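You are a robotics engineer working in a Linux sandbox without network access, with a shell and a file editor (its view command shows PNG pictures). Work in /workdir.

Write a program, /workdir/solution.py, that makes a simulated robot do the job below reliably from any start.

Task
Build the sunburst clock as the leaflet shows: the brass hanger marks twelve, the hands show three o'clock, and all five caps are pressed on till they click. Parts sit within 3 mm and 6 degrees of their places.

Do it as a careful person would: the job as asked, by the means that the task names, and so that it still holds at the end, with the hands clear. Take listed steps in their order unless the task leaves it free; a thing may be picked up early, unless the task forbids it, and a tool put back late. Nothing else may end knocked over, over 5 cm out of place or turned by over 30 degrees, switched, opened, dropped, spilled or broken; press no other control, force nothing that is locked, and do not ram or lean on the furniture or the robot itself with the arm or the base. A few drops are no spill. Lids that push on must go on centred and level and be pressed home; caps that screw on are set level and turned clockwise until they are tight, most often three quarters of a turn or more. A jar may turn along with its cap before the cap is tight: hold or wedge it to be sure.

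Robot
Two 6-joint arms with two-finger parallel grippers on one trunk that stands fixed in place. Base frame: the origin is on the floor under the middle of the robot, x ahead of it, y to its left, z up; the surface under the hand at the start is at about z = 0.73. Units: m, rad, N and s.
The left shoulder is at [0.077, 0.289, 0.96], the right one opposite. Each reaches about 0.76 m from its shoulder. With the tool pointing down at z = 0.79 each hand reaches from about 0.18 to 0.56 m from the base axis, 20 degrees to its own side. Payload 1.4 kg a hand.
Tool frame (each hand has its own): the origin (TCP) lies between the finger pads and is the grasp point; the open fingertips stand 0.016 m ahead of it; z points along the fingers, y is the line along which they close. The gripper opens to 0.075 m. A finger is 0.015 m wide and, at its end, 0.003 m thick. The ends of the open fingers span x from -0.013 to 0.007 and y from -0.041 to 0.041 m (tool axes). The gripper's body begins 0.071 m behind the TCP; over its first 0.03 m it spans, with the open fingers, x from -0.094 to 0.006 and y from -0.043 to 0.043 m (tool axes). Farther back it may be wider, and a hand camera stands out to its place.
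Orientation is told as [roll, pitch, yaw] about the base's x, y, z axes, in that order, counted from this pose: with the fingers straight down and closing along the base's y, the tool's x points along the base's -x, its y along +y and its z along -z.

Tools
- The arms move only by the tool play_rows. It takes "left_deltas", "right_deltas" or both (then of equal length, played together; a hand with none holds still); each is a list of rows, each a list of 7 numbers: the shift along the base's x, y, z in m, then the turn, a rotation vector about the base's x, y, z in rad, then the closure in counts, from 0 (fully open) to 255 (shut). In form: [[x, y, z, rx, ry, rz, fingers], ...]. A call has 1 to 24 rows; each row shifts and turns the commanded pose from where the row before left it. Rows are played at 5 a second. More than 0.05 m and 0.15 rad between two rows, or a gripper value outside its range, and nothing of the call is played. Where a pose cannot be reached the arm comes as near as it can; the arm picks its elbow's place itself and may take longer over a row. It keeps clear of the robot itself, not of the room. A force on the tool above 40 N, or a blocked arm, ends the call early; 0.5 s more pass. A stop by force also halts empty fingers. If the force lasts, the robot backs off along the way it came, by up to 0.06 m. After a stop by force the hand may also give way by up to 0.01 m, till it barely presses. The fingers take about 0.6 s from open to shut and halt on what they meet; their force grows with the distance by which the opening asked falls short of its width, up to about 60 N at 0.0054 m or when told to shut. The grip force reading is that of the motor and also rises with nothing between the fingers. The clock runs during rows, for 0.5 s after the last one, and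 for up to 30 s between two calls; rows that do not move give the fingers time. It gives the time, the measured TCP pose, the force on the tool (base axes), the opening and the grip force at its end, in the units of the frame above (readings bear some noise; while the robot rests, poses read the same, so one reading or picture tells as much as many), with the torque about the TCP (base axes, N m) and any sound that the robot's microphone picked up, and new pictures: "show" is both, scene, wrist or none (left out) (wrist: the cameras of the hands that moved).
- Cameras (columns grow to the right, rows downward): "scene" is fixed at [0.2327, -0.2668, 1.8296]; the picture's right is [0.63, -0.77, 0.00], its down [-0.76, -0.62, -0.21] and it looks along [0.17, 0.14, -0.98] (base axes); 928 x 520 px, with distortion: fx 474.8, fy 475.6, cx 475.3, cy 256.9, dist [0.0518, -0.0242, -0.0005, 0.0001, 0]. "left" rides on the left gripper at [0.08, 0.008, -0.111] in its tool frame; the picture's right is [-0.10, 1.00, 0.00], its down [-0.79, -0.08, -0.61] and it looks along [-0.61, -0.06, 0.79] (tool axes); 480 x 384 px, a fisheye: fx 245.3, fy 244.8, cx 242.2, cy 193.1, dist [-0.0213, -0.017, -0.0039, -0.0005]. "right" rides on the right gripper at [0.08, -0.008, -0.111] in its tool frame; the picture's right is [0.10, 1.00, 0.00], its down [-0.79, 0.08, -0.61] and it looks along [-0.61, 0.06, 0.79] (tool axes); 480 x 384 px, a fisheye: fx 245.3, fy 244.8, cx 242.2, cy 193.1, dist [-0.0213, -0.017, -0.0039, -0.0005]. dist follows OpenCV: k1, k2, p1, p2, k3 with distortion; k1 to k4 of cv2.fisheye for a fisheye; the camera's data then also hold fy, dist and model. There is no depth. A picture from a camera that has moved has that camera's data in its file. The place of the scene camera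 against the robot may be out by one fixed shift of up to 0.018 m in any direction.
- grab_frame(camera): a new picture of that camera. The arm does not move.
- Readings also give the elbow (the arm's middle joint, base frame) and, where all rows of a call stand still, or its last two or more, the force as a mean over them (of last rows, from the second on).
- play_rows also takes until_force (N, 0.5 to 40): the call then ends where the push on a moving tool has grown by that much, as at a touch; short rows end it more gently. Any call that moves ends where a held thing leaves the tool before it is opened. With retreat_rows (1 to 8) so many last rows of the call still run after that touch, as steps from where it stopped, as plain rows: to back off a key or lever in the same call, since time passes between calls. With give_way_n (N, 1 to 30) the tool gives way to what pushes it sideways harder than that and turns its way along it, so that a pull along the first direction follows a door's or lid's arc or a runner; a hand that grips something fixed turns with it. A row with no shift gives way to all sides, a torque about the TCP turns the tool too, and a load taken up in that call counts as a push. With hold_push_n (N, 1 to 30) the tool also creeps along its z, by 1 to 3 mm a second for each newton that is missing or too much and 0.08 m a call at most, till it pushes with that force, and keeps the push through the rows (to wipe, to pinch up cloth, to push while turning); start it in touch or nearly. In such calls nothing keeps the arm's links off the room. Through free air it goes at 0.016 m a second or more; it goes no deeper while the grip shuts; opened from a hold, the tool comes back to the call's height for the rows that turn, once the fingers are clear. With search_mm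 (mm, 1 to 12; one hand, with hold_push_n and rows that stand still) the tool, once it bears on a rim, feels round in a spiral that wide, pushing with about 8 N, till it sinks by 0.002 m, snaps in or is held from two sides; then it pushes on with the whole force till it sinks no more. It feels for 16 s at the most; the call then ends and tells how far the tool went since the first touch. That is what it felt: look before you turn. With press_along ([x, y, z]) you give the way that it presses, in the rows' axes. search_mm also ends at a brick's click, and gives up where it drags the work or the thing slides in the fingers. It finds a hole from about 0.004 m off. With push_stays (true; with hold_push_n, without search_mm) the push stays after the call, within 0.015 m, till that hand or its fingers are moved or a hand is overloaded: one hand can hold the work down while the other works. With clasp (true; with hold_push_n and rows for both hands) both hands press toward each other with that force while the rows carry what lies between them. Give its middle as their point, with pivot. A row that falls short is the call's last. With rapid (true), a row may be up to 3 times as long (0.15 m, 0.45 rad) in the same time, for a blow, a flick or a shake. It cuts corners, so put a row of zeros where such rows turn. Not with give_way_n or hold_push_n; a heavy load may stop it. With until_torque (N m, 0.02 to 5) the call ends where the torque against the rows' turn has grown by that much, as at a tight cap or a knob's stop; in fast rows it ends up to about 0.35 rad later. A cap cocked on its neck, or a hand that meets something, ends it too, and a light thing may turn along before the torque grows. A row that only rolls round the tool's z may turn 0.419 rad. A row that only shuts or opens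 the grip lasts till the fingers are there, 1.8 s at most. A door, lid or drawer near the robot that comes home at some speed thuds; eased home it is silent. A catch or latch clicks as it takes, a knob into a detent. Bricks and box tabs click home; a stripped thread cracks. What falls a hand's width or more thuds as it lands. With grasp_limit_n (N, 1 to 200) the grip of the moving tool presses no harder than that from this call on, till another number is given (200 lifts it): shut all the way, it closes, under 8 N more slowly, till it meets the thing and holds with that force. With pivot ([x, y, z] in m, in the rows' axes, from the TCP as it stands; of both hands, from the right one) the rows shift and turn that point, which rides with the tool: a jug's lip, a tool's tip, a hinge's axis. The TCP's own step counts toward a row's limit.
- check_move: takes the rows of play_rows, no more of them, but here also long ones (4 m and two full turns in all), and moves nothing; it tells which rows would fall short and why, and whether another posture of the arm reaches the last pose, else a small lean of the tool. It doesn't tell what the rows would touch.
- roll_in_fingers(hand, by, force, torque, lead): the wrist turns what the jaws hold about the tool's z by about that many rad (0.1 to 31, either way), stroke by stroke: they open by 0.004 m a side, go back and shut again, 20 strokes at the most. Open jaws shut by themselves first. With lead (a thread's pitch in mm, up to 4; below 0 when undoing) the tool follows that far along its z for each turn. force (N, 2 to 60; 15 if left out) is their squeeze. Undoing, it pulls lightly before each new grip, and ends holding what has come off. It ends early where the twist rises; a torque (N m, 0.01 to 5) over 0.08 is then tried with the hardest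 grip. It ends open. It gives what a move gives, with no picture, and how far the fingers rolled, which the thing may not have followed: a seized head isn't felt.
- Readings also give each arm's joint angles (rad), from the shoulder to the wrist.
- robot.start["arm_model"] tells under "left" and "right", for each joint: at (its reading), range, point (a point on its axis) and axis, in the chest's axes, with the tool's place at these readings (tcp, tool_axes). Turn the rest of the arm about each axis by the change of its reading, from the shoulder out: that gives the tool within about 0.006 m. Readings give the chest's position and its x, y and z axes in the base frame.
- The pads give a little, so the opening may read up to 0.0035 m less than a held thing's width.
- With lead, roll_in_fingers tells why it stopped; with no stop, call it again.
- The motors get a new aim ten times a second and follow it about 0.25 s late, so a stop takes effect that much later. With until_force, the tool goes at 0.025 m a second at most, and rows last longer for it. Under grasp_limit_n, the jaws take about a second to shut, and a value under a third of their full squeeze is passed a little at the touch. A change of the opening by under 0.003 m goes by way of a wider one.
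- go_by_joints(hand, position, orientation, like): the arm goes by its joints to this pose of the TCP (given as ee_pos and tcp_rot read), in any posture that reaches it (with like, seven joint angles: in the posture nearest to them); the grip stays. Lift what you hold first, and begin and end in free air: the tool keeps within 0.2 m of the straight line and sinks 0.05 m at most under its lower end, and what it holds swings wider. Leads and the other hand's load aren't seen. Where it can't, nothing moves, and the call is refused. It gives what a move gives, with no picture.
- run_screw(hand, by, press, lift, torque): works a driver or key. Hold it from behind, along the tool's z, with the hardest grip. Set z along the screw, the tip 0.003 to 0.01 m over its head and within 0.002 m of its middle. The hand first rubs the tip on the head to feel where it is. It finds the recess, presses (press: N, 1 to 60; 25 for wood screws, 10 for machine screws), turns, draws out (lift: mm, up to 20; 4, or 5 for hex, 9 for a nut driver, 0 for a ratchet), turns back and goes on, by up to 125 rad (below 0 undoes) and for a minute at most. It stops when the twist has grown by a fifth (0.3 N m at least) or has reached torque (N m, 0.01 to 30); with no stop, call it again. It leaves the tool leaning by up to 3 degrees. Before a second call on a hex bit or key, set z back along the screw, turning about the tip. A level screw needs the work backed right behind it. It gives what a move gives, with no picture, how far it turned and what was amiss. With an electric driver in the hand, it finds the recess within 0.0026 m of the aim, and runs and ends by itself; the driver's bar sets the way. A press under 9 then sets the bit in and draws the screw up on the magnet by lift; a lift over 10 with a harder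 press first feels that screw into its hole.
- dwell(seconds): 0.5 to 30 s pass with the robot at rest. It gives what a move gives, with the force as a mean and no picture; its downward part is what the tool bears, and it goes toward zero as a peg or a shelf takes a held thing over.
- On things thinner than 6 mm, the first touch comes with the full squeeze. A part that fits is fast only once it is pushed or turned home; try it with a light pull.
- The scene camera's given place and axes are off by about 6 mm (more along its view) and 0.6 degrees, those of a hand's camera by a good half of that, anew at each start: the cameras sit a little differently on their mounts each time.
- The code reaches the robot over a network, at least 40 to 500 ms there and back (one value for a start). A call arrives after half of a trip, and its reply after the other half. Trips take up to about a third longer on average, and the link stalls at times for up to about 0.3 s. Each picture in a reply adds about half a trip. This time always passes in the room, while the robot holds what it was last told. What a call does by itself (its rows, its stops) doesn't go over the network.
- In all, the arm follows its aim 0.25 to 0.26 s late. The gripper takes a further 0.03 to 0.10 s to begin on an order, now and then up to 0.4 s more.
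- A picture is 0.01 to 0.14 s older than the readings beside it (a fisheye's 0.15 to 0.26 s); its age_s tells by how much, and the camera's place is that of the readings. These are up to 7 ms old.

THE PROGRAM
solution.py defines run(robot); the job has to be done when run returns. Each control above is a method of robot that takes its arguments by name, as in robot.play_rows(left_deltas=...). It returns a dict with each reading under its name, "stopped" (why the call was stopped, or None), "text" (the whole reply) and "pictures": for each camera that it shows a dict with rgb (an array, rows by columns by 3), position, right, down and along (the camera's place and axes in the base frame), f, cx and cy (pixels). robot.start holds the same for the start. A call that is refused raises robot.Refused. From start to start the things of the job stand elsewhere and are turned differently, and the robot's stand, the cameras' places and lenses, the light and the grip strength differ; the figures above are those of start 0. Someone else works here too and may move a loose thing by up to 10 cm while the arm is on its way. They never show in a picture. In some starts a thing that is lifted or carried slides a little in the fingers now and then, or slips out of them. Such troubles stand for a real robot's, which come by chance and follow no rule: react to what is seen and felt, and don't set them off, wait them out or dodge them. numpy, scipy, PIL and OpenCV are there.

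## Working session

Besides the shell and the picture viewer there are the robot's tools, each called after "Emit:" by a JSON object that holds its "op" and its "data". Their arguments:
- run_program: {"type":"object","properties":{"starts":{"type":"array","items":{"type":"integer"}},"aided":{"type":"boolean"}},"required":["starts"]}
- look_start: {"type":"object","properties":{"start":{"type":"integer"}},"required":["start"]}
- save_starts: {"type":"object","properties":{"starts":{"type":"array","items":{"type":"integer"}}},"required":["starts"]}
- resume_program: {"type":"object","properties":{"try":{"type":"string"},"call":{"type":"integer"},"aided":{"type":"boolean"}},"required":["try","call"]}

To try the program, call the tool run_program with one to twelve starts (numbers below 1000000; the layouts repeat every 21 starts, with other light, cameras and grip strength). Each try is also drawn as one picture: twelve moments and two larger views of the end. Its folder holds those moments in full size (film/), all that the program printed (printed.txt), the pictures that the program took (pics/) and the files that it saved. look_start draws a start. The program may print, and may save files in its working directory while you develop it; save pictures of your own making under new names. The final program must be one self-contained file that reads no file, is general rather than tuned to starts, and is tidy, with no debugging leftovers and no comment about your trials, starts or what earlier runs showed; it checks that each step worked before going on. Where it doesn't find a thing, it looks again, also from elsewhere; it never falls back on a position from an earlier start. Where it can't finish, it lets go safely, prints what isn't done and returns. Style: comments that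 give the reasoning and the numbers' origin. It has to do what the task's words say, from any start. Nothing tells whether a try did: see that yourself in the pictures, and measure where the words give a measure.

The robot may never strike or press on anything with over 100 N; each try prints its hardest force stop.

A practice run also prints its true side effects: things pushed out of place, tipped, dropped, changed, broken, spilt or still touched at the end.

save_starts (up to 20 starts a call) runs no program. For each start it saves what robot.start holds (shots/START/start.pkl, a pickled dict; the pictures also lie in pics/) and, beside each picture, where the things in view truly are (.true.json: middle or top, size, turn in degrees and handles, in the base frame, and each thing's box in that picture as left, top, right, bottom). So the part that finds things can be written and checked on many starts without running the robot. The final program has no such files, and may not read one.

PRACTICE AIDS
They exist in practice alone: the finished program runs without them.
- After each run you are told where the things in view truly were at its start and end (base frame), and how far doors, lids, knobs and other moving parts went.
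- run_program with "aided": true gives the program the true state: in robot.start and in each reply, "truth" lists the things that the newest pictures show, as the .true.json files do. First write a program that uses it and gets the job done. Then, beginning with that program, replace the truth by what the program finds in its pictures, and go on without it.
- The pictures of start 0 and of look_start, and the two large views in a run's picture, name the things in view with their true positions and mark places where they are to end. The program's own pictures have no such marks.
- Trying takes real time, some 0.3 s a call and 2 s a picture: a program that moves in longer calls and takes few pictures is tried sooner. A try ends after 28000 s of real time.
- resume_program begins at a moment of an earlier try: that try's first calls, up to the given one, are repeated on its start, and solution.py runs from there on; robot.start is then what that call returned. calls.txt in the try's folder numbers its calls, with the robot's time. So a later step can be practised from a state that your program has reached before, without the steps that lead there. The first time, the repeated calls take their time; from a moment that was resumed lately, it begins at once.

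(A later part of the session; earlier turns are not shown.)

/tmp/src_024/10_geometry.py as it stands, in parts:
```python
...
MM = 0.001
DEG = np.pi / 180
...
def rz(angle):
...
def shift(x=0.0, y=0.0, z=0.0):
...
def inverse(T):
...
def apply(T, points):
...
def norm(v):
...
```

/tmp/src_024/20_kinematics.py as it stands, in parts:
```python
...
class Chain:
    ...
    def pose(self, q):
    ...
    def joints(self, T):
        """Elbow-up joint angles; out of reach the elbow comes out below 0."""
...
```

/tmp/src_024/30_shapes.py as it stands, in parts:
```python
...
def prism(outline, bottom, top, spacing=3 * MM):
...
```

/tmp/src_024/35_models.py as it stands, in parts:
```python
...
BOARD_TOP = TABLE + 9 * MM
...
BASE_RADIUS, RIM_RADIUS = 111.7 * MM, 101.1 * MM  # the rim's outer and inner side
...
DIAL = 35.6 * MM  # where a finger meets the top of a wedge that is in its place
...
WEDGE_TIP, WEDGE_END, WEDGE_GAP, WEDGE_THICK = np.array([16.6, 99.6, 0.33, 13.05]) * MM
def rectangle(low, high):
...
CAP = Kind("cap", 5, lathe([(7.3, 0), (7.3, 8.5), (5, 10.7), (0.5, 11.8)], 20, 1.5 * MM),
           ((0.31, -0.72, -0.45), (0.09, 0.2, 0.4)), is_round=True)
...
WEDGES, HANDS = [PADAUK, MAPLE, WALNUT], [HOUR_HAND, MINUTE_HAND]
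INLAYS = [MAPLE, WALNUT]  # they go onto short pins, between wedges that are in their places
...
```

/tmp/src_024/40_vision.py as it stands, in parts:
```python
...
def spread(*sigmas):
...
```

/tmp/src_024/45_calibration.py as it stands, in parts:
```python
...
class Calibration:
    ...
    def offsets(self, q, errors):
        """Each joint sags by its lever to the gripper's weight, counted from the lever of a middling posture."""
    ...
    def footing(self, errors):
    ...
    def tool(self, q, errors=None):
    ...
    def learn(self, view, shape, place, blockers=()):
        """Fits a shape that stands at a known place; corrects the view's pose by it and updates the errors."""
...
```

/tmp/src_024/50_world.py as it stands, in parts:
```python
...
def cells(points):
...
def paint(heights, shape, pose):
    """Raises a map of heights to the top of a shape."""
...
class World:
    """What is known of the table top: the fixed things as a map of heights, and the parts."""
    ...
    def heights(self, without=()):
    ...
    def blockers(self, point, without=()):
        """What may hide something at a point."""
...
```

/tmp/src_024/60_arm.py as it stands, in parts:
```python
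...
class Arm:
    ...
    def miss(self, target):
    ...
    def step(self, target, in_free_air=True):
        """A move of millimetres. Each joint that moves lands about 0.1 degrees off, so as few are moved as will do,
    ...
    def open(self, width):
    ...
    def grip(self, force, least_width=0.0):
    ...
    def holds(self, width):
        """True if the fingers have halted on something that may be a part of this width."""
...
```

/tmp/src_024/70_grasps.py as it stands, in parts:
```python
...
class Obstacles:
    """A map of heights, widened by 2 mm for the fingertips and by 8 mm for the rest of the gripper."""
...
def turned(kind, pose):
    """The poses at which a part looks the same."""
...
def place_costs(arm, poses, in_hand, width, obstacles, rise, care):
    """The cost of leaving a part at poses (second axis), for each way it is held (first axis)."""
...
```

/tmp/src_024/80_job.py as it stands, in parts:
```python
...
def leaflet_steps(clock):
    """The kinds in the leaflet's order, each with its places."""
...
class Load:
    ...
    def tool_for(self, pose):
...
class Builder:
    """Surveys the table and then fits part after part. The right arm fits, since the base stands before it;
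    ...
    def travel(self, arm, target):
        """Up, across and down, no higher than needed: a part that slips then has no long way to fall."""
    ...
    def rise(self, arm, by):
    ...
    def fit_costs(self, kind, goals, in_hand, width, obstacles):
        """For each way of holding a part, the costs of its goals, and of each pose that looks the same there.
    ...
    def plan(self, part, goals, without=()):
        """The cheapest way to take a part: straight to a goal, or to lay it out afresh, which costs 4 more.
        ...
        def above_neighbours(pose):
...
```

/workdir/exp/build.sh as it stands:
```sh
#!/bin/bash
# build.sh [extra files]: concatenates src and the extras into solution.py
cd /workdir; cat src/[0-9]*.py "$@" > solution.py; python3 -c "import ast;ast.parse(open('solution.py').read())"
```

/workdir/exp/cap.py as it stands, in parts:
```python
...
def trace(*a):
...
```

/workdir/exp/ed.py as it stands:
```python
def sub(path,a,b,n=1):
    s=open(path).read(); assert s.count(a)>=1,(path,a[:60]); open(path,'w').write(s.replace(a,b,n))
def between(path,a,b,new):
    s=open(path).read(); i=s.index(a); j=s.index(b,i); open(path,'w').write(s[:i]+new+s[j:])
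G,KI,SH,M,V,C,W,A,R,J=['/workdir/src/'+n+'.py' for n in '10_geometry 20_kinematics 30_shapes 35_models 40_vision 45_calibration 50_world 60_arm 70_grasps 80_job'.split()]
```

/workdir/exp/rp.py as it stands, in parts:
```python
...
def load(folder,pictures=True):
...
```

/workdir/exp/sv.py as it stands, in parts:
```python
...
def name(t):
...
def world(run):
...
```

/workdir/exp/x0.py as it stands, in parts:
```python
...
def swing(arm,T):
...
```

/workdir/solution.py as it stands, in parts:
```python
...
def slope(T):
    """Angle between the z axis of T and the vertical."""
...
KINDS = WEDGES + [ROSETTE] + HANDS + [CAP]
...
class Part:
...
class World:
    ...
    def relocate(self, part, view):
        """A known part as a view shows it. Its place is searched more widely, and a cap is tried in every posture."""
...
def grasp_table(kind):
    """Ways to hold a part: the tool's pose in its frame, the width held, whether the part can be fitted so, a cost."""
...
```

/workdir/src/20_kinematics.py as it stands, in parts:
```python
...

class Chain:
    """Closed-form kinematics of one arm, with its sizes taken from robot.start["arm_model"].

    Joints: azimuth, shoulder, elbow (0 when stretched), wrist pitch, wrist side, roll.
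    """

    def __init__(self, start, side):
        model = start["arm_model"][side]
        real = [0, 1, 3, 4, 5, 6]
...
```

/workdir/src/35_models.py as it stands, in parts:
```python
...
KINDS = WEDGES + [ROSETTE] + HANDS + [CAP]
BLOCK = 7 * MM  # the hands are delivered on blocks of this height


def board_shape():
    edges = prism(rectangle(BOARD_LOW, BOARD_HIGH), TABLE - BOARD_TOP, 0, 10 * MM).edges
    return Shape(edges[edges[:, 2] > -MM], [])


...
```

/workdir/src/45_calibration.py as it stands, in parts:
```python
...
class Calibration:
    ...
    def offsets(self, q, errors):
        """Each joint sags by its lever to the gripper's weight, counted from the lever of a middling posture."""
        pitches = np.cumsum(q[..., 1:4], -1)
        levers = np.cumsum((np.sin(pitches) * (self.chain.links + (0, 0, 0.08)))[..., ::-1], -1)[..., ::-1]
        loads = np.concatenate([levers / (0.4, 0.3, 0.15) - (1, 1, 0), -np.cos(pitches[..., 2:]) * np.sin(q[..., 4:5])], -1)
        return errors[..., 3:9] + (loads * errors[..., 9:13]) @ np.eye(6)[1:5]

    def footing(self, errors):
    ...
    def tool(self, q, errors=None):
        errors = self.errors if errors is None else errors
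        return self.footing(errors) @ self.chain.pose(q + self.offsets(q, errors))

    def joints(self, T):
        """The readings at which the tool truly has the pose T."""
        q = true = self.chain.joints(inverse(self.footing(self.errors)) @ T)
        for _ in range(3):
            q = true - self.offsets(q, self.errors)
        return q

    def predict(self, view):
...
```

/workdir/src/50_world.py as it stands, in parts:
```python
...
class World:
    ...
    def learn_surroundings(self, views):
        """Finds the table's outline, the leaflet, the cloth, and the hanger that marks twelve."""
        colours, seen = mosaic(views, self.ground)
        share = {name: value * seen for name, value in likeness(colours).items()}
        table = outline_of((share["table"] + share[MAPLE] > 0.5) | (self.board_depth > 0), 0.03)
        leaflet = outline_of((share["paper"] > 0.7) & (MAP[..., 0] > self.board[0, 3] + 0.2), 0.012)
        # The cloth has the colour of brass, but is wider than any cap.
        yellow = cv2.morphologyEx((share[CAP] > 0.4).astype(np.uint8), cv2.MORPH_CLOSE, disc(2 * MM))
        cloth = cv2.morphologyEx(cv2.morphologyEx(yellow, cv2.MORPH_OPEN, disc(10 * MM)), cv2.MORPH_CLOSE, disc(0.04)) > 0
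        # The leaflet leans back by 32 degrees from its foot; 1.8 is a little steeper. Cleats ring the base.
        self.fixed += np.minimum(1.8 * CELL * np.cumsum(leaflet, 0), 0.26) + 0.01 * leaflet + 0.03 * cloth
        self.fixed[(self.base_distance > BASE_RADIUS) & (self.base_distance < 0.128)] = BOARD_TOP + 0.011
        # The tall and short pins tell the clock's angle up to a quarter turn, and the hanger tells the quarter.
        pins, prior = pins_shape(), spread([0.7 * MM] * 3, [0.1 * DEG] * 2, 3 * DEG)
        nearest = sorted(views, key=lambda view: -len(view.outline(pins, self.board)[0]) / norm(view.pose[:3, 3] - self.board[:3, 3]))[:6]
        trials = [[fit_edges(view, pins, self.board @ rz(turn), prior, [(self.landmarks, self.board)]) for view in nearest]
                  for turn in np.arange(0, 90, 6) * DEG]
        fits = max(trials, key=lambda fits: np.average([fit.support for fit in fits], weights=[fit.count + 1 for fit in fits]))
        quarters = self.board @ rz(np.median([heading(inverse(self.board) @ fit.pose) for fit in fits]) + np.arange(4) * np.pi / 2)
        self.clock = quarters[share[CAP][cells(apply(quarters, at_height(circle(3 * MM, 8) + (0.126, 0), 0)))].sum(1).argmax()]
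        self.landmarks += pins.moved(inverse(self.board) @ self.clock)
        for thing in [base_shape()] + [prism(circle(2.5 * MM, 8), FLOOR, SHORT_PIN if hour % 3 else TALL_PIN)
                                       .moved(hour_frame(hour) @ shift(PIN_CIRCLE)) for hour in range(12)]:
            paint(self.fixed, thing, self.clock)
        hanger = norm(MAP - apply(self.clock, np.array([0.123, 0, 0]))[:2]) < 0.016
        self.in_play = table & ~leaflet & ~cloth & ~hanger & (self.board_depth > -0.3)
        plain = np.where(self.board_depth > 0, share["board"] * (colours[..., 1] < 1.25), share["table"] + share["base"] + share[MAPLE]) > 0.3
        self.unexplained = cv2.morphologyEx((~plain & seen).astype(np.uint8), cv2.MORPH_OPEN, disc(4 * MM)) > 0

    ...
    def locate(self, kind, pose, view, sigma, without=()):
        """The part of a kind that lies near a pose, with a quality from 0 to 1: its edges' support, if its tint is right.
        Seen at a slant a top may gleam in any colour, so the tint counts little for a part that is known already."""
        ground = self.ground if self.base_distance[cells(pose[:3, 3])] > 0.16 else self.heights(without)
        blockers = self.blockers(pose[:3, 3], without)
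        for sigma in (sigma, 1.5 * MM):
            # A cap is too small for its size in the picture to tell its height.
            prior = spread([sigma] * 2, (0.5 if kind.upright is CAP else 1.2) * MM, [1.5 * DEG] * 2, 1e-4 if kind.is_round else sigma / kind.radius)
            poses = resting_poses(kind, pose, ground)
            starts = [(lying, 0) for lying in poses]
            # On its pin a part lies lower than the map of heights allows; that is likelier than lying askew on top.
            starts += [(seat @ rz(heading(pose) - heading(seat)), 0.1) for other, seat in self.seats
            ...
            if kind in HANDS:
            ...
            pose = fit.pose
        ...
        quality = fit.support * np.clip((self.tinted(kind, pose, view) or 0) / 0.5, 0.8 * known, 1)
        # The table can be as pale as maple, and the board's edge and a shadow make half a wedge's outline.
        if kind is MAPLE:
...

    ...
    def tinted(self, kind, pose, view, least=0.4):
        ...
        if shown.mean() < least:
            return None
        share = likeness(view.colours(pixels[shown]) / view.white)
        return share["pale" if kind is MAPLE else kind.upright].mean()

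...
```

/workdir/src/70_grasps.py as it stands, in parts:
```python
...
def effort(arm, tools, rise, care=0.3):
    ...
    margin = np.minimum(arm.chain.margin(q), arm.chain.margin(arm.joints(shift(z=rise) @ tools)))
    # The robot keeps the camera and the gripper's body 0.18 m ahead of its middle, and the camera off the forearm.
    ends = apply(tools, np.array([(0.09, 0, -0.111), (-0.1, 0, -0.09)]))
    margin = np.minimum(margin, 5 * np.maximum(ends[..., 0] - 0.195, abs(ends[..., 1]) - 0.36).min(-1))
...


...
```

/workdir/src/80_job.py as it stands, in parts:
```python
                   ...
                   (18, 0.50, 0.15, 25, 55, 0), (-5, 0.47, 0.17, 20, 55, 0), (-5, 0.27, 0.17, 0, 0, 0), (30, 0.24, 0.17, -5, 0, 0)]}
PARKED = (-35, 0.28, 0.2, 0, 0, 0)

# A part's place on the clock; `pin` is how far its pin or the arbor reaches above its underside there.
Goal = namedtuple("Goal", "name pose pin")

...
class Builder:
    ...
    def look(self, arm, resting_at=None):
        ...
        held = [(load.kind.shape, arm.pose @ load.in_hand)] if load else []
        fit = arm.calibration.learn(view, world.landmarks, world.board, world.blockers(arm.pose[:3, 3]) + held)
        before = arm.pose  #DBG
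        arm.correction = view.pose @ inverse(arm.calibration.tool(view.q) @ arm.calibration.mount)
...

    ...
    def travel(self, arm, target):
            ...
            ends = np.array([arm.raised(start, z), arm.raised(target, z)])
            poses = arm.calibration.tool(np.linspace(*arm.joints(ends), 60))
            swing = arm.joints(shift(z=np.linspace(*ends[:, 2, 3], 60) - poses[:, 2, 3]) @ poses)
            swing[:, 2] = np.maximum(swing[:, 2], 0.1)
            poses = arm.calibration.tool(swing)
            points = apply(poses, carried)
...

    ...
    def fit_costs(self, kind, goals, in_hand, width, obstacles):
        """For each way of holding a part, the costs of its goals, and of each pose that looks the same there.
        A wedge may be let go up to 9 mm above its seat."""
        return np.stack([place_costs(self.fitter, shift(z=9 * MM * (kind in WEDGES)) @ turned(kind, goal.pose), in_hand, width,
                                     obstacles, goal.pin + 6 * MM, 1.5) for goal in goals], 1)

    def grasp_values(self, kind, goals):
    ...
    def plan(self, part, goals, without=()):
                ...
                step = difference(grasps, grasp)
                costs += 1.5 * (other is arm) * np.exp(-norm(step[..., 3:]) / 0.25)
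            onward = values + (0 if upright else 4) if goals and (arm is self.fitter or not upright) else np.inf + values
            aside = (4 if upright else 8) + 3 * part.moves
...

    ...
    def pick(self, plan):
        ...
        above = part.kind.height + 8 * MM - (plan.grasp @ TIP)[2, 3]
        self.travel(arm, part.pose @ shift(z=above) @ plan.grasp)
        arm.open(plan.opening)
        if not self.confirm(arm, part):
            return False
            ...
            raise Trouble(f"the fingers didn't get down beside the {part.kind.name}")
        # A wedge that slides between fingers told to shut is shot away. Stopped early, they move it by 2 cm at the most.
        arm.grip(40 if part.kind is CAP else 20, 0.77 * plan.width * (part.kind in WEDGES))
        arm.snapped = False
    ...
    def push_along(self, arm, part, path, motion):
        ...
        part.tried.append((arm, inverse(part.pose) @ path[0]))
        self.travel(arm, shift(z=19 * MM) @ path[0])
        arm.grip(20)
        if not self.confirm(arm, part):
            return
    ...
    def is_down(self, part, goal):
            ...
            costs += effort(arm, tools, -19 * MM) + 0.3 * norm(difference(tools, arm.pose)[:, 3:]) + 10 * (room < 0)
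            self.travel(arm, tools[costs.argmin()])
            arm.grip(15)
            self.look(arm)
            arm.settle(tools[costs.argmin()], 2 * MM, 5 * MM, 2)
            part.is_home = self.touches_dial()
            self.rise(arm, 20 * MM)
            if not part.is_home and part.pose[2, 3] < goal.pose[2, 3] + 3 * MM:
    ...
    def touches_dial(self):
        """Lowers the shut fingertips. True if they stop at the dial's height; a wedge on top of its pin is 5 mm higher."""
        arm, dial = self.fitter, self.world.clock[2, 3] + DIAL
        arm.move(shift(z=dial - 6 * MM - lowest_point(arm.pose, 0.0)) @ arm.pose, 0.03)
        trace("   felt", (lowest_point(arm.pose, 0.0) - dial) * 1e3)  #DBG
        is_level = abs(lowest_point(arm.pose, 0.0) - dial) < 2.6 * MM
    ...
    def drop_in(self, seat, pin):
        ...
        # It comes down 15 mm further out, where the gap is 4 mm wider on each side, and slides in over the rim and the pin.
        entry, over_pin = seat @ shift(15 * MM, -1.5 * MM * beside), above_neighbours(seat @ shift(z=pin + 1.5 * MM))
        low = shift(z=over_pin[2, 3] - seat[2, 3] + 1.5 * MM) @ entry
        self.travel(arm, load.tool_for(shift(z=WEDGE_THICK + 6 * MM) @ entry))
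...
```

```bash
cd /workdir; cat > /tmp/e1.py <<'E'
from ed import *
sub(C,'''        """Each joint sags by its lever to the gripper's weight, counted from the lever of a middling posture."""
''','''        """Each joint sags by its lever to the gripper's weight, counted from the lever of a middling posture.
        Near the stretched arm the tool also falls short, by an amount that was measured to grow with the square
        of the wrist's offset: the elbow is bent further than it reads, and the joints beside it make up the turn."""
''')
sub(C,'''        return errors[..., 3:9] + (loads * errors[..., 9:13]) @ np.eye(6)[1:5]
''','''        bend = 1.8 * (errors[..., 6:7] / np.tan(np.clip(q[..., 2:3], 0.2, np.pi / 2))) ** 2
        return errors[..., 3:9] + (loads * errors[..., 9:13]) @ np.eye(6)[1:5] + bend * (0, -0.5, 1, -0.5, 0, 0)
''')
sub(C,'''> 30:
            return None
''','''> 30:
            # Where much should be seen, the board may have been knocked; the next fit then searches more widely.
            self.covariance = self.covariance + spread([3 * MM] * 2, 0, 0.4 * DEG, [0] * 11) * (fit.count > 120)
            return None
''')
sub(J,'''        fit = arm.calibration.learn(view, world.landmarks, world.board, world.blockers(arm.pose[:3, 3]) + held)
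''','''        scene = view, world.landmarks, world.board, world.blockers(arm.pose[:3, 3]) + world.blockers(world.board[:3, 3]) + held
        fit = arm.calibration.learn(*scene) or arm.calibration.learn(*scene)
''')
sub(W,'''        # The table can be as pale as maple''','''        # Of a black hand only the silhouette shows, which is three quarters of its edges.
        if kind in HANDS:
            quality *= 1.3
        # The table can be as pale as maple''')
sub(W,'''from its foot; 1.8 is a little steeper. Cleats ring the base.''','''from its foot; 1.8 is a little steeper.''')
sub(W,'''        self.fixed[(self.base_distance > BASE_RADIUS) & (self.base_distance < 0.128)] = BOARD_TOP + 0.011
''','''        for turn in np.arange(45, 360, 90) * DEG:
            paint(self.fixed, CLEAT, self.board @ rz(turn))
''')
sub(M,'''def board_shape():''','''CLEAT = prism(rectangle((0.112, -0.017), (0.124, 0.017)), 0, 8 * MM)  # they hold the base on the board's diagonals


def board_shape():''')
sub(M,'''BLOCK = 7 * MM  # the hands are delivered on blocks of this height


CLEAT''','''BLOCK = 7 * MM  # the hands are delivered on blocks of this height
CLEAT''')
sub(W,'''        ground = self.ground if self.base_distance[cells(pose[:3, 3])] > 0.16 else self.heights(without)
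''','''        distance = self.base_distance[cells(pose[:3, 3])]
        ground = self.ground if distance > 0.16 else self.heights(without)
        if kind.upright is CAP and distance > BASE_RADIUS:
            ground = np.minimum(self.ground, BOARD_TOP)  # it is too small to lean on the base
''')
sub(J,'''                costs += 1.5 * (other is arm) * np.exp(-norm(step[..., 3:]) / 0.25)
''','''                costs += (other is arm) * (0.25 + 1.25 * np.exp(-norm(step[..., 3:]) / 0.25))
''')
sub(R,'''    # The robot keeps the camera and the gripper's body 0.18 m ahead of its middle, and the camera off the forearm.
    ends = apply(tools, np.array([(0.09, 0, -0.111), (-0.1, 0, -0.09)]))''','''    # The robot keeps camera, gripper and wrist 0.18 m ahead of its middle, and the camera off the forearm.
    ends = apply(tools, np.array([(0.09, 0, -0.111), (-0.1, 0, -0.09), -arm.chain.tcp]))''')
sub(J,'''        A wedge may be let go up to 9 mm above its seat."""
        return np.stack([place_costs(self.fitter, shift(z=9 * MM * (kind in WEDGES)) @ turned(kind, goal.pose), in_hand, width,
                                     obstacles, goal.pin + 6 * MM, 1.5) for goal in goals], 1)
''','''        A wedge may be let go up to 9 mm above its seat, and an inlay comes in from at least 8 mm further out."""
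        places = [shift(x * MM, 0, 9 * MM * (kind in WEDGES)) for x in ((0, 8) if kind in INLAYS else (0,))]
        return np.stack([np.max([place_costs(self.fitter, turned(kind, goal.pose) @ place, in_hand, width, obstacles, goal.pin + 6 * MM, 1.5)
                                 for place in places], 0) for goal in goals], 1)
''')
sub(J,'''        entry, over_pin = seat @ shift(15 * MM, -1.5 * MM * beside), above_neighbours(seat @ shift(z=pin + 1.5 * MM))
''','''        # Half of that has to do where the elbow would be too straight for fine moves.
        entries = seat @ shift(np.arange(15, 6, -1) * MM, -1.5 * MM * beside)
        entry = entries[np.argmax(np.minimum(arm.joints(load.tool_for(shift(z=WEDGE_THICK) @ entries))[:, 2], 0.5))]
        over_pin = above_neighbours(seat @ shift(z=pin + 1.5 * MM))
''')
sub(J,'''            arm.grip(15)
            trace("   drop", outward * 1e3, "width", arm.width * 1e3, arm.miss(cage) * 1e3)  #DBG
            if not arm.holds(load.width):
                return True
''','''            arm.grip(15, WEDGE_CLOSURE * load.width)
            trace("   drop", outward * 1e3, "width", arm.width * 1e3, arm.miss(cage) * 1e3)  #DBG
            if not arm.holds(load.width):
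                self.rise(arm, 8 * MM)
                return True
''')
sub(J,'''        # A wedge that slides between fingers told to shut is shot away. Stopped early, they move it by 2 cm at the most.
        arm.grip(40 if part.kind is CAP else 20, 0.77 * plan.width * (part.kind in WEDGES))''','''        arm.grip(40 if part.kind is CAP else 20, WEDGE_CLOSURE * plan.width * (part.kind in WEDGES))''')
sub(J,'''PARKED = (-35, 0.28, 0.2, 0, 0, 0)
''','''PARKED = (-35, 0.28, 0.2, 0, 0, 0)
# A wedge that slides between fingers told to shut is shot away. Stopped at this share of its width, they move it 2 cm at most.
WEDGE_CLOSURE = 0.77
''')
sub(J,'''        arm, dial = self.fitter, self.world.clock[2, 3] + DIAL
''','''        arm, dial = self.fitter, self.world.clock[2, 3] + DIAL
        arm.open(0)
''')
sub(J,'''            self.travel(arm, tools[costs.argmin()])
            arm.grip(15)
''','''            arm.open(0)
            self.travel(arm, tools[costs.argmin()])
''')
sub(J,'''        self.travel(arm, shift(z=19 * MM) @ path[0])
        arm.grip(20)
''','''        arm.open(0)
        self.travel(arm, shift(z=19 * MM) @ path[0])
''')
sub(J,'''        self.travel(arm, part.pose @ shift(z=above) @ plan.grasp)
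        arm.open(plan.opening)
''','''        if arm.width > plan.opening:
            arm.open(plan.opening)
        self.travel(arm, part.pose @ shift(z=above) @ plan.grasp)
        arm.open(plan.opening)
''')
E
PYTHONPATH=exp python3 /tmp/e1.py && grep -n "def prism" -A12 src/30_shapes.py && cat exp/mock.py
```

```text
80:def prism(outline, bottom, top, spacing=3 * MM):
81-    return loft([at_height(outline, bottom), at_height(outline, top)], spacing)
82-
83-
84-def lathe(profile, count, spacing=2 * MM, solid=True):
85-    """A turned part; the profile lists radius and height in mm."""
86-    return loft([at_height(circle(r * MM / np.cos(np.pi / count), count), z * MM) for r, z in profile], spacing, solid)
87-
88-
89-def bore(radius, top):
90-    """The upper edge of a hole (mm)."""
91-    edges = lathe([(radius + 1, top), (radius, top), (radius, top - 5)], 12, solid=False).edges
92-    return Shape(edges[(edges[:, 12] == 1) & (edges[:, 2] > (top - 0.1) * MM)
from dv import *
import solution as S
WW=pickle.load(open('worlds.pkl','rb')); K={k.name:k for k in KINDS+CAP.postures}
class Rb:
    Refused=KeyError
    def __init__(s,start): s.start=start; s.calls=0; s.clock=0; s.cmd={a:reading(start,a) for a in('left','right')}; s.w={'left':.075,'right':.075}; s.B=None
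    def reply(s):
        r=dict(s.start,stopped=None,text='',heard='snap' if s.B and s.B.pressing else None); s.calls+=1
        for a,T in s.cmd.items():
            r[a+'_ee_pos']=T[:3,3]; r[a+'_tcp_rot']=Rotation.from_matrix((T@inverse(DOWN))[:3,:3]).as_euler('xyz'); r[a+'_width']=s.w[a]
        return r
    def go_by_joints(s,**k): return s.reply()
    def play_rows(s,**k):
        for a in s.cmd:
            for row in k.get(a+'_deltas',[]):
                s.cmd[a]=nudge(s.cmd[a],np.array(row[:6])); s.clock+=.2; s.shut=k.get("grasp_limit_n") and row[6] or (row[6] if row[6]==getattr(s,"shut",0) else 0); s.w[a]=s.hold if s.shut else .075*(1-row[6]/255)
                arm=[x for x in s.B.arms if x.side==a][0]
                if arm.chain.margin(arm.chain.joints(s.cmd[a]))<-.15: print('  !! command out of range',arm.chain.joints(s.cmd[a]))
        s.clock+=.9; return s.reply()
Arm.STICTION=Arm.BACKLASH=np.zeros(6); Arm.STIFFNESS=Arm.STIFFNESS*1e6
class M(Builder):
    def survey(s):
        board,clock,fixed,inp,parts,cals=WW[s.n]; W=s.world=World(board); W.clock,W.fixed,W.in_play=clock,fixed.copy(),inp; W.parts=[Part(K[n],T.copy()) for n,T in parts if T[0,3]<.75 or n!='cap']
        caps=[p for p in W.parts if p.kind is CAP]; caps[0].kind=UPTURNED_CAP
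        while W.missing(CAP): W.parts.append(Part(CAP,shift(.3,.2,TABLE)))
        for a in s.arms: a.calibration=cals[a.side]; a.regain_command()
        s.active=s.arms[1]
    pressing=False
    def press_home(s):
        s.pressing=True; r=Builder.press_home(s); s.pressing=False; return r
    def drop_in(s,*a): s.robot.hold=0; return Builder.drop_in(s,*a)
    def touches_dial(s): Builder.touches_dial(s); return s.chance.random()<.7
    def look(s,arm,resting_at=None): s.robot.clock+=2
    def confirm(s,arm,part): s.robot.clock+=2; return True
    def pick(s,plan): s.robot.hold=plan.width; return Builder.pick(s,plan)
    def push_along(s,*a): s.robot.hold=0; r=Builder.push_along(s,*a); p=a[1]; p.pose=resting_poses(p.kind,p.pose,s.world.heights([p]))[0]; return r
World.relocate=lambda s,part,view: part
def tr(*a):
    if a[0] in ('SHOVE','TROUBLE') or (a[0] in('PICK','LAY','FIT') and LOUD): print(*[round(float(x),2) if isinstance(x,(float,np.floating)) else x for x in a])
    if a[0] in('PICK','LAY','FIT','SHOVE'): SEQ.append(a[0][0]+('' if a[0]!='PICK' else a[3][0]+'%.0f'%a[5]))
S.trace=tr; LOUD='-v' in sys.argv; np.set_printoptions(precision=0)
for n in [int(a) for a in sys.argv[1:] if a!='-v']:
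    SEQ=[]; t=time.process_time(); r=Rb(rp.load(f'/workdir/runs/007_start{n}')[0][2]); B=M(r); B.n=n; B.robot=r; r.B=B; B.build(); print(n,'calls',r.calls,'clock %d cpu %d'%(r.clock,time.process_time()-t),''.join(SEQ).replace('P',' '))
```

```bash
cd /workdir; cat > /tmp/e2.py <<'E'
from ed import *
sub(C,'''        """Each joint sags by its lever to the gripper's weight, counted from the lever of a middling posture.
        Near the stretched arm the tool also falls short, by an amount that was measured to grow with the square
        of the wrist's offset: the elbow is bent further than it reads, and the joints beside it make up the turn."""
''','''        """Each joint sags by its lever to the gripper's weight, counted from the lever of a middling posture."""
''')
sub(C,'''        bend = 1.8 * (errors[..., 6:7] / np.tan(np.clip(q[..., 2:3], 0.2, np.pi / 2))) ** 2
        return errors[..., 3:9] + (loads * errors[..., 9:13]) @ np.eye(6)[1:5] + bend * (0, -0.5, 1, -0.5, 0, 0)
''','''        return errors[..., 3:9] + (loads * errors[..., 9:13]) @ np.eye(6)[1:5]

    @staticmethod
    def bent(q, errors, way=1):
        """Near the stretched arm the tool falls short of its reading, by 15 mm if the wrist's pitch is 7 degrees off.
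        The measured shortfall is that of an elbow whose angle, to the fourth power, is greater by a constant."""
        elbow = q[..., 2:3]
        power = elbow * abs(elbow) ** 3 + way * 5.7 * errors[..., 6:7] ** 2
        return q + (np.sign(power) * abs(power) ** 0.25 - elbow) * DRAW_IN
''')
sub(C,'''        return self.footing(errors) @ self.chain.pose(q + self.offsets(q, errors))
''','''        q = self.bent(q, errors)
        return self.footing(errors) @ self.chain.pose(q + self.offsets(q, errors))
''')
sub(C,'''            q = true - self.offsets(q, self.errors)
        return q
''','''            q = true - self.offsets(q, self.errors)
        return self.bent(q, self.errors, -1)
''')
sub(KI,'''class Chain:''','''DRAW_IN = np.array([0, -0.5, 1, -0.5, 0, 0])  # bends the elbow, and keeps the tool's height and turn


class Chain:''')
sub(J,'''            poses = arm.calibration.tool(np.linspace(*arm.joints(ends), 60))
''','''            even = np.linspace(*arm.joints(ends), 60)
            poses = arm.calibration.tool(even)
''')
sub(J,'''            swing[:, 2] = np.maximum(swing[:, 2], 0.1)
''','''            swing += np.maximum(even[:, 2].min() - swing[:, 2:3], 0) * DRAW_IN
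''')
E
PYTHONPATH=exp python3 /tmp/e2.py && exp/build.sh exp/dbg.py exp/rec.py && cd exp && OMP_NUM_THREADS=1 python3 ro.py && time OMP_NUM_THREADS=1 python3 sg.py
```

```text
616 [ 0.01  1.13  0.63  1.56 -0.05  1.01] tool [ 2.6 -0.7 -0.5 -0.1 -0.2 -0.2] 0.49 704 dq [-0.1  0.7 -1.4  0.4  0.1  0.1] err 
637 [-0.23  1.21  0.73  0.71 -0.04  1.47] tool [ 1.4  4.6  0.8 -0.4  0.2 -0.1] 0.71 16 dq [ 0.7  0.1 -0.5  0.6  0.8  0.4] err 
682 [-0.1   1.36  0.41  0.78  0.42  0.41] tool [ 2.1  1.2  1.5  0.1 -0.3  0.3] 0.74 31 dq [ 0.1  0.5 -1.3  0.4 -0.3 -0.1] err 
714 [-0.39  0.54  1.73  0.86  0.17  1.04] tool [ 1.2  1.1  0.3  0.   0.2 -0. ] 0.76 50 dq [ 0.3  0.2 -0.5  0.5  0.1  0.3] err 
717 [ 0.29  1.26  0.33  1.48 -0.07 -0.26] tool [ 0.3  0.6  0.4  0.3 -0.5  0.2] 0.49 801 dq [ 0.  -2.3  4.4 -2.7 -0.2 -0.2] err [ 0.1 -0.2  0.7 -6.3 -0.2  2.5  0.   1.6  0.2 -0.2 -0.2 -0.1]
723 [ 0.29  1.11  0.63  1.28 -0.09 -0.28] tool [-0.7 -1.  -1.4 -0.   0.3  0.2] 0.51 766 dq [-0.1  0.3 -0.3  0.3 -0.1 -0.2] err 
750 [-0.31  0.54  1.72  0.92  0.13  1.18] tool [ 0.8  0.9  0.2 -0.2  0.3  0. ] 0.63 168 dq [ 0.3  0.3 -0.5  0.6  0.3  0.3] err 
769 [ 0.3   1.28  0.29  1.49 -0.04 -0.25] tool [-3.6 -1.9 -2.4  0.1 -0.1  0.2] 0.50 769 dq [-0.1 -5.2 10.8 -5.8 -0.1 -0.3] err 
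024_start210 [ 5. -2.  0.] [-0.3  0.5  0.8  0.5 -3.   1.8]
   0.70: n2 0.3   0.90: n7 -1.2   1.20: n41 -1.0   3.00: n34 -0.8
024_start211 [-23.  -0.   7.] [ 0.2 -0.2  0.9 -6.9 -0.3  2.5]
   0.45: n1 9.7   0.55: n1 -2.2   0.70: n6 0.6   0.90: n6 0.1   1.20: n11 -0.4   3.00: n44 -0.3
024_start212 [19. 14. -5.] [-0.5  0.   0.7  4.2  1.2 -2.2]
   0.45: n2 0.6   0.55: n2 0.0   0.70: n11 -2.7   0.90: n5 -2.4   1.20: n33 -1.0   3.00: n44 -2.2
024_start213 [13.  9. -3.] [-0.2 -0.1  0.8  2.5  1.2 -1.4]
   0.70: n6 -2.1   0.90: n2 -1.8   1.20: n39 -1.3   3.00: n47 -2.2
024_start214 [-4.  0.  1.] [-0.5  0.4  0.9 -1.2 -1.4  3.4]
   0.35: n2 -0.2   0.45: n2 -2.4   0.70: n5 -0.5   0.90: n5 -0.2   1.20: n49 -0.9   3.00: n58 -0.8
024_start215 [-10.   1.   5.] [ 0.1  0.3  1.  -3.6 -0.   0.9]
   0.55: n2 4.8   0.70: n2 -1.0   0.90: n18 -0.0   1.20: n47 -0.5   3.00: n43 -0.9
024_start216 [-3. 12.  2.] [-0.4  0.2  0.9 -1.6  1.8 -1.8]
   0.45: n2 -1.3   0.55: n3 3.8   0.70: n3 2.7   0.90: n9 -1.7   1.20: n33 -0.7   3.00: n56 -1.3
024_start217 [-12.   8.   4.] [ 0.1  0.7  0.5 -3.6  1.9  0.1]
   0.35: n1 0.4   0.70: n5 0.7   0.90: n16 -0.0   1.20: n26 -0.1   3.00: n40 -0.5
024_start218 [-2.  6.  0.] [-0.1  0.3  0.8 -1.   1.5  2.8]
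   0.45: n2 -1.8   0.55: n2 0.2   0.70: n1 3.1   0.90: n14 -0.4   1.20: n29 -0.8   3.00: n96 -1.5
024_start219 [-4. -1.  2.] [-0.2  0.8  0.7 -1.5 -1.7 -0.8]
   0.35: n1 2.3   0.45: n3 -0.5   0.55: n1 1.8   0.70: n4 0.9   0.90: n11 -0.4   1.20: n35 -0.7   3.00: n62 -1.4
024_start220 [-0. -5.  0.] [ 0.6 -0.3  0.7 -1.7 -1.4  0.7]
   0.35: n1 1.1   0.70: n9 0.1   0.90: n14 -0.8   1.20: n24 -1.8   3.00: n58 -1.8
024_start221 [-5.  5.  1.] [-0.2  0.3  0.7 -1.6 -1.3 -3.3]
   0.55: n1 0.7   0.70: n3 0.0   0.90: n15 -0.7   1.20: n27 -0.9   3.00: n46 -1.6
real	1m6.510s
user	2m6.388s
sys	0m1.467s
```

```bash
cd /workdir/exp; cat > fz.py <<'E'
from dv import *
WW=pickle.load(open('worlds.pkl','rb'))
st=rp.load('/workdir/runs/024_start211',False)[0][2]
class R: start=st
B=Builder(R); cal=B.fitter.calibration
for n in (0,10,12,17,18):
    if n not in WW: continue
    board,clock,*_=WW[n]; W=B.world=World(board); W.clock=clock; ob=Obstacles(W.heights())
    print('layout',n,(board[:2,3]*1e3).round())
    for p in (-9,-7,0,7):
        z=np.zeros(15); z[6]=p/4; cal.errors=cal.usual+cal.basis@z; out=[]
        for kind,goals in leaflet_steps(clock):
            t=B.tables[kind]; c=B.fit_costs(kind,goals,inverse(t.pose[t.fine]),t.width[t.fine],ob)+t.cost[t.fine][:,None,None]
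            out.append(kind.name[:3]+' '+' '.join('%.1f'%x for x in c.min((0,2))))
        print('  p',p,' | '.join(out))
E
OMP_NUM_THREADS=1 python3 fz.py; (OMP_NUM_THREADS=1 python3 mock.py 2 4 5 7 8 & OMP_NUM_THREADS=1 python3 mock.py 10 12 16 18 19; wait) 2>&1 | cut -c1-260 | grep -v "^SHOVE"
```

```text
layout 10 [ 467. -285.]
  p -9 pad 1.0 0.5 0.4 0.5 | map 4.6 0.4 0.4 1.5 | wal 1.4 0.3 0.4 4.7 | cap 1.7 0.5 0.3 0.5 | ros 0.5 | hou 0.5 | min 0.6 | cap 0.5
  p -7 pad 1.0 0.4 0.3 0.4 | map 2.9 0.4 0.3 1.2 | wal 1.1 0.3 0.4 3.2 | cap 1.3 0.4 0.3 0.4 | ros 0.4 | hou 0.4 | min 0.5 | cap 0.5
  p 0 pad 0.7 0.3 0.3 0.3 | map 1.0 0.3 0.3 0.7 | wal 0.7 0.3 0.3 1.0 | cap 0.7 0.3 0.3 0.3 | ros 0.3 | hou 0.3 | min 0.4 | cap 0.3
  p 7 pad 0.5 0.3 0.3 0.3 | map 0.8 0.3 0.3 0.4 | wal 0.4 0.3 0.3 0.8 | cap 0.5 0.3 0.3 0.3 | ros 0.3 | hou 0.3 | min 0.3 | cap 0.3
layout 12 [ 466. -232.]
  p -9 pad 1.1 0.5 0.4 0.6 | map 4.6 0.4 0.4 2.8 | wal 1.3 0.3 0.4 7.4 | cap 3.2 0.4 0.3 0.5 | ros 0.5 | hou 0.5 | min 0.6 | cap 0.5
  p -7 pad 1.0 0.4 0.4 0.5 | map 2.7 0.4 0.4 1.5 | wal 1.1 0.3 0.4 4.2 | cap 1.4 0.4 0.3 0.5 | ros 0.4 | hou 0.4 | min 0.6 | cap 0.4
  p 0 pad 0.7 0.3 0.3 0.4 | map 1.0 0.3 0.3 0.9 | wal 0.6 0.3 0.3 1.2 | cap 0.7 0.3 0.3 0.4 | ros 0.3 | hou 0.4 | min 0.4 | cap 0.4
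  p 7 pad 0.5 0.3 0.3 0.3 | map 0.8 0.3 0.3 0.6 | wal 0.4 0.3 0.3 0.9 | cap 0.5 0.3 0.3 0.3 | ros 0.3 | hou 0.3 | min 0.4 | cap 0.3
layout 18 [ 416. -287.]
  p -9 pad 0.6 0.3 0.4 0.4 | map 0.9 0.3 0.4 0.7 | wal 0.6 0.4 0.3 0.9 | cap 0.6 0.3 0.3 0.3 | ros 0.3 | hou 0.4 | min 0.4 | cap 0.4
  p -7 pad 0.6 0.3 0.4 0.3 | map 0.9 0.3 0.4 0.5 | wal 0.5 0.4 0.3 0.9 | cap 0.5 0.3 0.3 0.3 | ros 0.3 | hou 0.3 | min 0.4 | cap 0.3
  p 0 pad 0.4 0.3 0.4 0.3 | map 0.5 0.3 0.4 0.4 | wal 0.3 0.4 0.3 0.6 | cap 0.4 0.3 0.3 0.3 | ros 0.3 | hou 0.3 | min 0.3 | cap 0.3
  p 7 pad 0.3 0.3 0.4 0.3 | map 0.4 0.3 0.4 0.3 | wal 0.3 0.4 0.3 0.4 | cap 0.3 0.3 0.3 0.3 | ros 0.3 | hou 0.3 | min 0.3 | cap 0.3
2 calls 531 clock 1357 cpu 14  r1F r1F r1F l7L r2F r1F r3F l5L r1FS r6L r1F r1F r4L r1F l5L r1F r5L r2F r1F r4F r4L r4L r1F l5L l4L r2F r2F r1F r3F r4L r1F
4 calls 603 clock 1547 cpu 20  r2F r1F l6L r2FS r5L r1F r1F r3F r3F r5L r1F r1F r1F r4F r5L r1FSS l6L r3F l5L l4L r1F r4L r1F l5L r2F l5L r2FS r5L r1F r2F r4F l5L r2F
5 calls 712 clock 1814 cpu 20  r2F r1F r2F r5L r1F r1F r4F l6L r2FSSSS r6L r2F r9L r2F r1F r4F r2F r12L r1F l5L r2F r15L r2F l5L r2F r1F l5L l4L l4L r1F r4L r1F r5L r1F r1F r2F r6L r1F r7L r1F
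7 calls 668 clock 1677 cpu 16  r2F r1F l5L r2FS r2F r1F r1F r4F r2F r6L r2F r5L r2F r9L r2F r1F r1F r4F r1F l5L r4F r1F r2F r5L r1F l5L l4L l4L r2F r6L r1F r2F r6L r1F r4L r1F
Traceback (most recent call last):
  File "/workdir/exp/mock.py", line 43, in <module>
    SEQ=[]; t=time.process_time(); r=Rb(rp.load(f'/workdir/runs/007_start{n}')[0][2]); B=M(r); B.n=n; B.robot=r; r.B=B; B.build(); print(n,'calls',r.calls,'clock %d cpu %d'%(r.clock,time.process_time()-t),''.join(SEQ).replace('P',' '))
                                        ~~~~~~~^^^^^^^^^^^^^^^^^^^^^^^^^^^^^^^
  File "/workdir/exp/rp.py", line 3, in load
    L=[]; f=open(folder+'/log.pkl','rb')
            ~~~~^^^^^^^^^^^^^^^^^^^^^^^^
FileNotFoundError: [Errno 2] No such file or directory: '/workdir/runs/007_start8/log.pkl'
10 calls 572 clock 1457 cpu 18  r1F r1F r1FSS l7L r1F r1F r2F r5L r1F r5L r1F r1F r1F r2F l5L r2F r4L r4L r4L r1F r4L r1F l5L r1F r8L r4L r1F r2F r3F r7L r1F r10L r4L r1F
12 calls 551 clock 1416 cpu 20  r1F r1F l5L r1FSSS r6L r1F r1F r5L r1F l6L r1FS l11L r3F r1F r1F r1FS r2F r1F r4L r4L r1F r5L r1F r5L r1F r5L r1F r1F r3F l5L r1F
16 calls 602 clock 1553 cpu 16  r1F r1F r1F l5L r2F l5L r2F r5L r1F l7L r2FSS r6L r1F r1F r1F r2F r4F l6L r3F r4L r4L r1F r4L r4L r1F r5L r1F l5L r2F r1F r2F r4F l5L r1F
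18 calls 517 clock 1287 cpu 11  r1F r1F r2F l6L r2F r1F r1F r1F r5L r1F r1F r4F r1F r1F r4F r5L r1F r1F r1F r3F r4L r4L r1F r2F r1F r3F r5L r1F
19 calls 610 clock 1545 cpu 17  r1F r1F r3F r5L r1F r1F r1F l5L r2F r6L r1F r2F r4F l5L r2F l5L r2F r4FS r5L r2F r1F r5L r4L r1F r5L r1F l5L r2FS r5L r1F r2F r4F r5L r1F
```

```bash
cd /workdir/exp; export OMP_NUM_THREADS=1; time python3 rl.py 024_start218 1166 1123 1128 1133 1142 1166 | tail -3; cat > c8.py <<'E'
from dv import *
import solution as S
S.trace=lambda *a:0
T=None
for c in (1123,1128,1133,1142,1166):
    B,view,blockers=pickle.load(open(f'/tmp/st/024_start218_{c}.pkl','rb')); W=B.world; arm=B.active
    B.tables=T=T or {kind: grasp_table(kind) for upright in KINDS for kind in upright.postures}
    ring=(W.base_distance > BASE_RADIUS) & (W.base_distance < 0.128); W.fixed[ring]=BOARD_TOP
    for turn in np.arange(45,360,90)*DEG: paint(W.fixed,CLEAT,W.board@rz(turn))
    K={k.name:k for k in KINDS+CAP.postures}
    for p in W.parts+W.former: p.kind=K[p.kind.name]
    W.seats=[(K[k.name],s) for k,s in W.seats]; W.block_bonus={k:0 for k in HANDS}
    f=arm.calibration.learn(view,W.landmarks,W.board,blockers+W.blockers(W.board[:3,3]))
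    W.parts=[p for p in W.parts if p.fitted]; p=Part(CAP,shift(.331,-.177 if c==1123 else -.205,BOARD_TOP)); W.parts.append(p)
    s=W.relocate(p,view); p.pose=s.pose
    goals=leaflet_steps(W.clock)[-1][1]; pl=B.plan(p,goals)
    print(c,f and round(f.support,2),s.kind.name,s.middle*1e3,round(s.quality,2),'plan',pl.arm.side,'%.1f %.1f'%(pl.cost,pl.risk),pl.direct,'lean %.0f'%(180-slope(pl.grasp)/DEG),pl.opening)
E
python3 c8.py
```

```text
218 1161 n 508 sup 0.38 chi 3 [ 0.3 -1.   0.7  0.1 -0.2  0.1] at [443. -89. 865.] 
218 1163 n 675 sup 0.27 chi 5 [ 1.5 -0.4 -0.7 -0.2 -0.4 -0.1] at [ 275. -408.  892.] 
024_start218 end 1167 log ends
1123 0.65 cap [ 329.85 -177.61  745.07] 0.64 plan right 1.6 0.5 True lean 7 0.027000000000000003
1128 0.63 cap [ 337.15 -200.87  745.32] 0.65 plan left 5.6 1.6 False lean 15 0.027000000000000003
1133 0.62 cap [ 336.15 -201.49  744.9 ] 0.54 plan right 5.3 1.3 False lean 22 0.027000000000000003
1142 0.55 cap [ 337.52 -201.36  744.92] 0.72 plan left 6.0 2.0 False lean 12 0.027000000000000003
1166 0.55 cap [ 338.5  -200.09  745.16] 0.52 plan left 6.7 2.0 False lean 12 0.027000000000000003
real	1m22.645s
user	1m21.107s
sys	0m1.418s
```

```bash
cd /workdir; ls; ls exp src; cat exp/build.sh; cat exp/final.sh; cat exp/cap.py; wc -l src/*.py solution.py
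```

```text
exp
pics
runs
shots
solution.py
src
start0
view
exp:
T.pkl
a1.py
a2.py
a3.py
a4.py
ag.py
ba.pkl
ba.py
ba1.py
build.sh
c1.pkl
c1.py
c2.py
c8.py
cal1.py
cal2.py
cal3.py
calls.py
cap.py
cl1.py
cl2.py
cr.py
crop.py
cs.py
cv0.py
cv1.py
cv2_.py
cv3.py
cv4.py
cv5.py
cv6.py
d1.py
d2.py
d3.py
d4.py
d5.py
d6.py
d7.py
d8.py
dbg.py
dv.py
e1.py
e2.py
e20.py
e21.py
e3.py
e30.py
e31.py
e32.py
e33.py
e34.py
e35.py
e36.py
e37.py
e38.py
e4.py
ed.py
f1.py
f2.py
far.py
final.sh
fp.py
fr.py
fz.py
g1.py
g2.py
gb.py
hd.py
j1.py
j2.py
j3.py
j4.py
j5.py
j6.py
j7.py
j8.py
k4.py
k5.py
k6.py
k7.py
k8.py
kin1.py
kin2.py
kin3.py
l2.py
l3.py
l4.py
l5.py
l6.py
lb.py
lead.py
lg.sh
lib0.py
m1.py
m2.py
m3.py
m4.py
m5.py
m6.py
m7.py
m8.py
mc.py
mc2.py
mock.py
mont.py
mp1.py
mp2.py
mv.py
near.py
p1.py
p2.py
p3.py
pk.py
q1.py
q2.py
rec.py
rl.py
ro.py
rp.py
sel.json
sel.py
sg.py
sg2.py
sh.py
st1.py
st2.py
sv.py
sv0.py
sv2.py
t1.py
t2.py
t3.py
tips.py
tl.py
tr.py
trk.py
tx.py
vis0.py
worlds.pkl
wr.py
x0.py
x1.py
x2.py
x3.py
x4.py
x5.py
x6.py
x7.py
x8.py

src:
10_geometry.py
20_kinematics.py
30_shapes.py
35_models.py
40_vision.py
45_calibration.py
50_world.py
60_arm.py
70_grasps.py
80_job.py
#!/bin/bash
# build.sh [extra files]: concatenates src and the extras into solution.py
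cd /workdir; cat src/[0-9]*.py "$@" > solution.py; python3 -c "import ast;ast.parse(open('solution.py').read())"
#!/bin/bash
# builds the clean solution.py
cd /workdir; cat src/[0-9]*.py | grep -v '#DBG$' > solution.py; python3 -c "import ast;ast.parse(open('solution.py').read())"; grep -n "trace(\|snap(\|DBG" solution.py; wc -l solution.py


# ---- development only: ends a try that takes too long
_play, _trace = Arm.play, trace
def trace(*a):
    if a[0] == 'DONE': STATE['done'] = STATE['robot'].clock
    _trace(*a)
def play(self, rows, **o):
    if STATE['robot'].clock > min(2700, STATE.get('done', -250) + 750): raise SystemExit('time')
    return _play(self, rows, **o)
Arm.play = play
    87 src/10_geometry.py
    57 src/20_kinematics.py
    93 src/30_shapes.py
   117 src/35_models.py
   126 src/40_vision.py
   160 src/45_calibration.py
   393 src/50_world.py
   193 src/60_arm.py
   187 src/70_grasps.py
   712 src/80_job.py
  2185 solution.py
  4310 total
```

```bash
cd /workdir; exp/build.sh exp/dbg.py exp/cap.py exp/rec.py; wc -l solution.py; df -h /workdir | tail -1
```

```text
2196 solution.py
/dev/vda        252G  7.0G   75G   9% /
```

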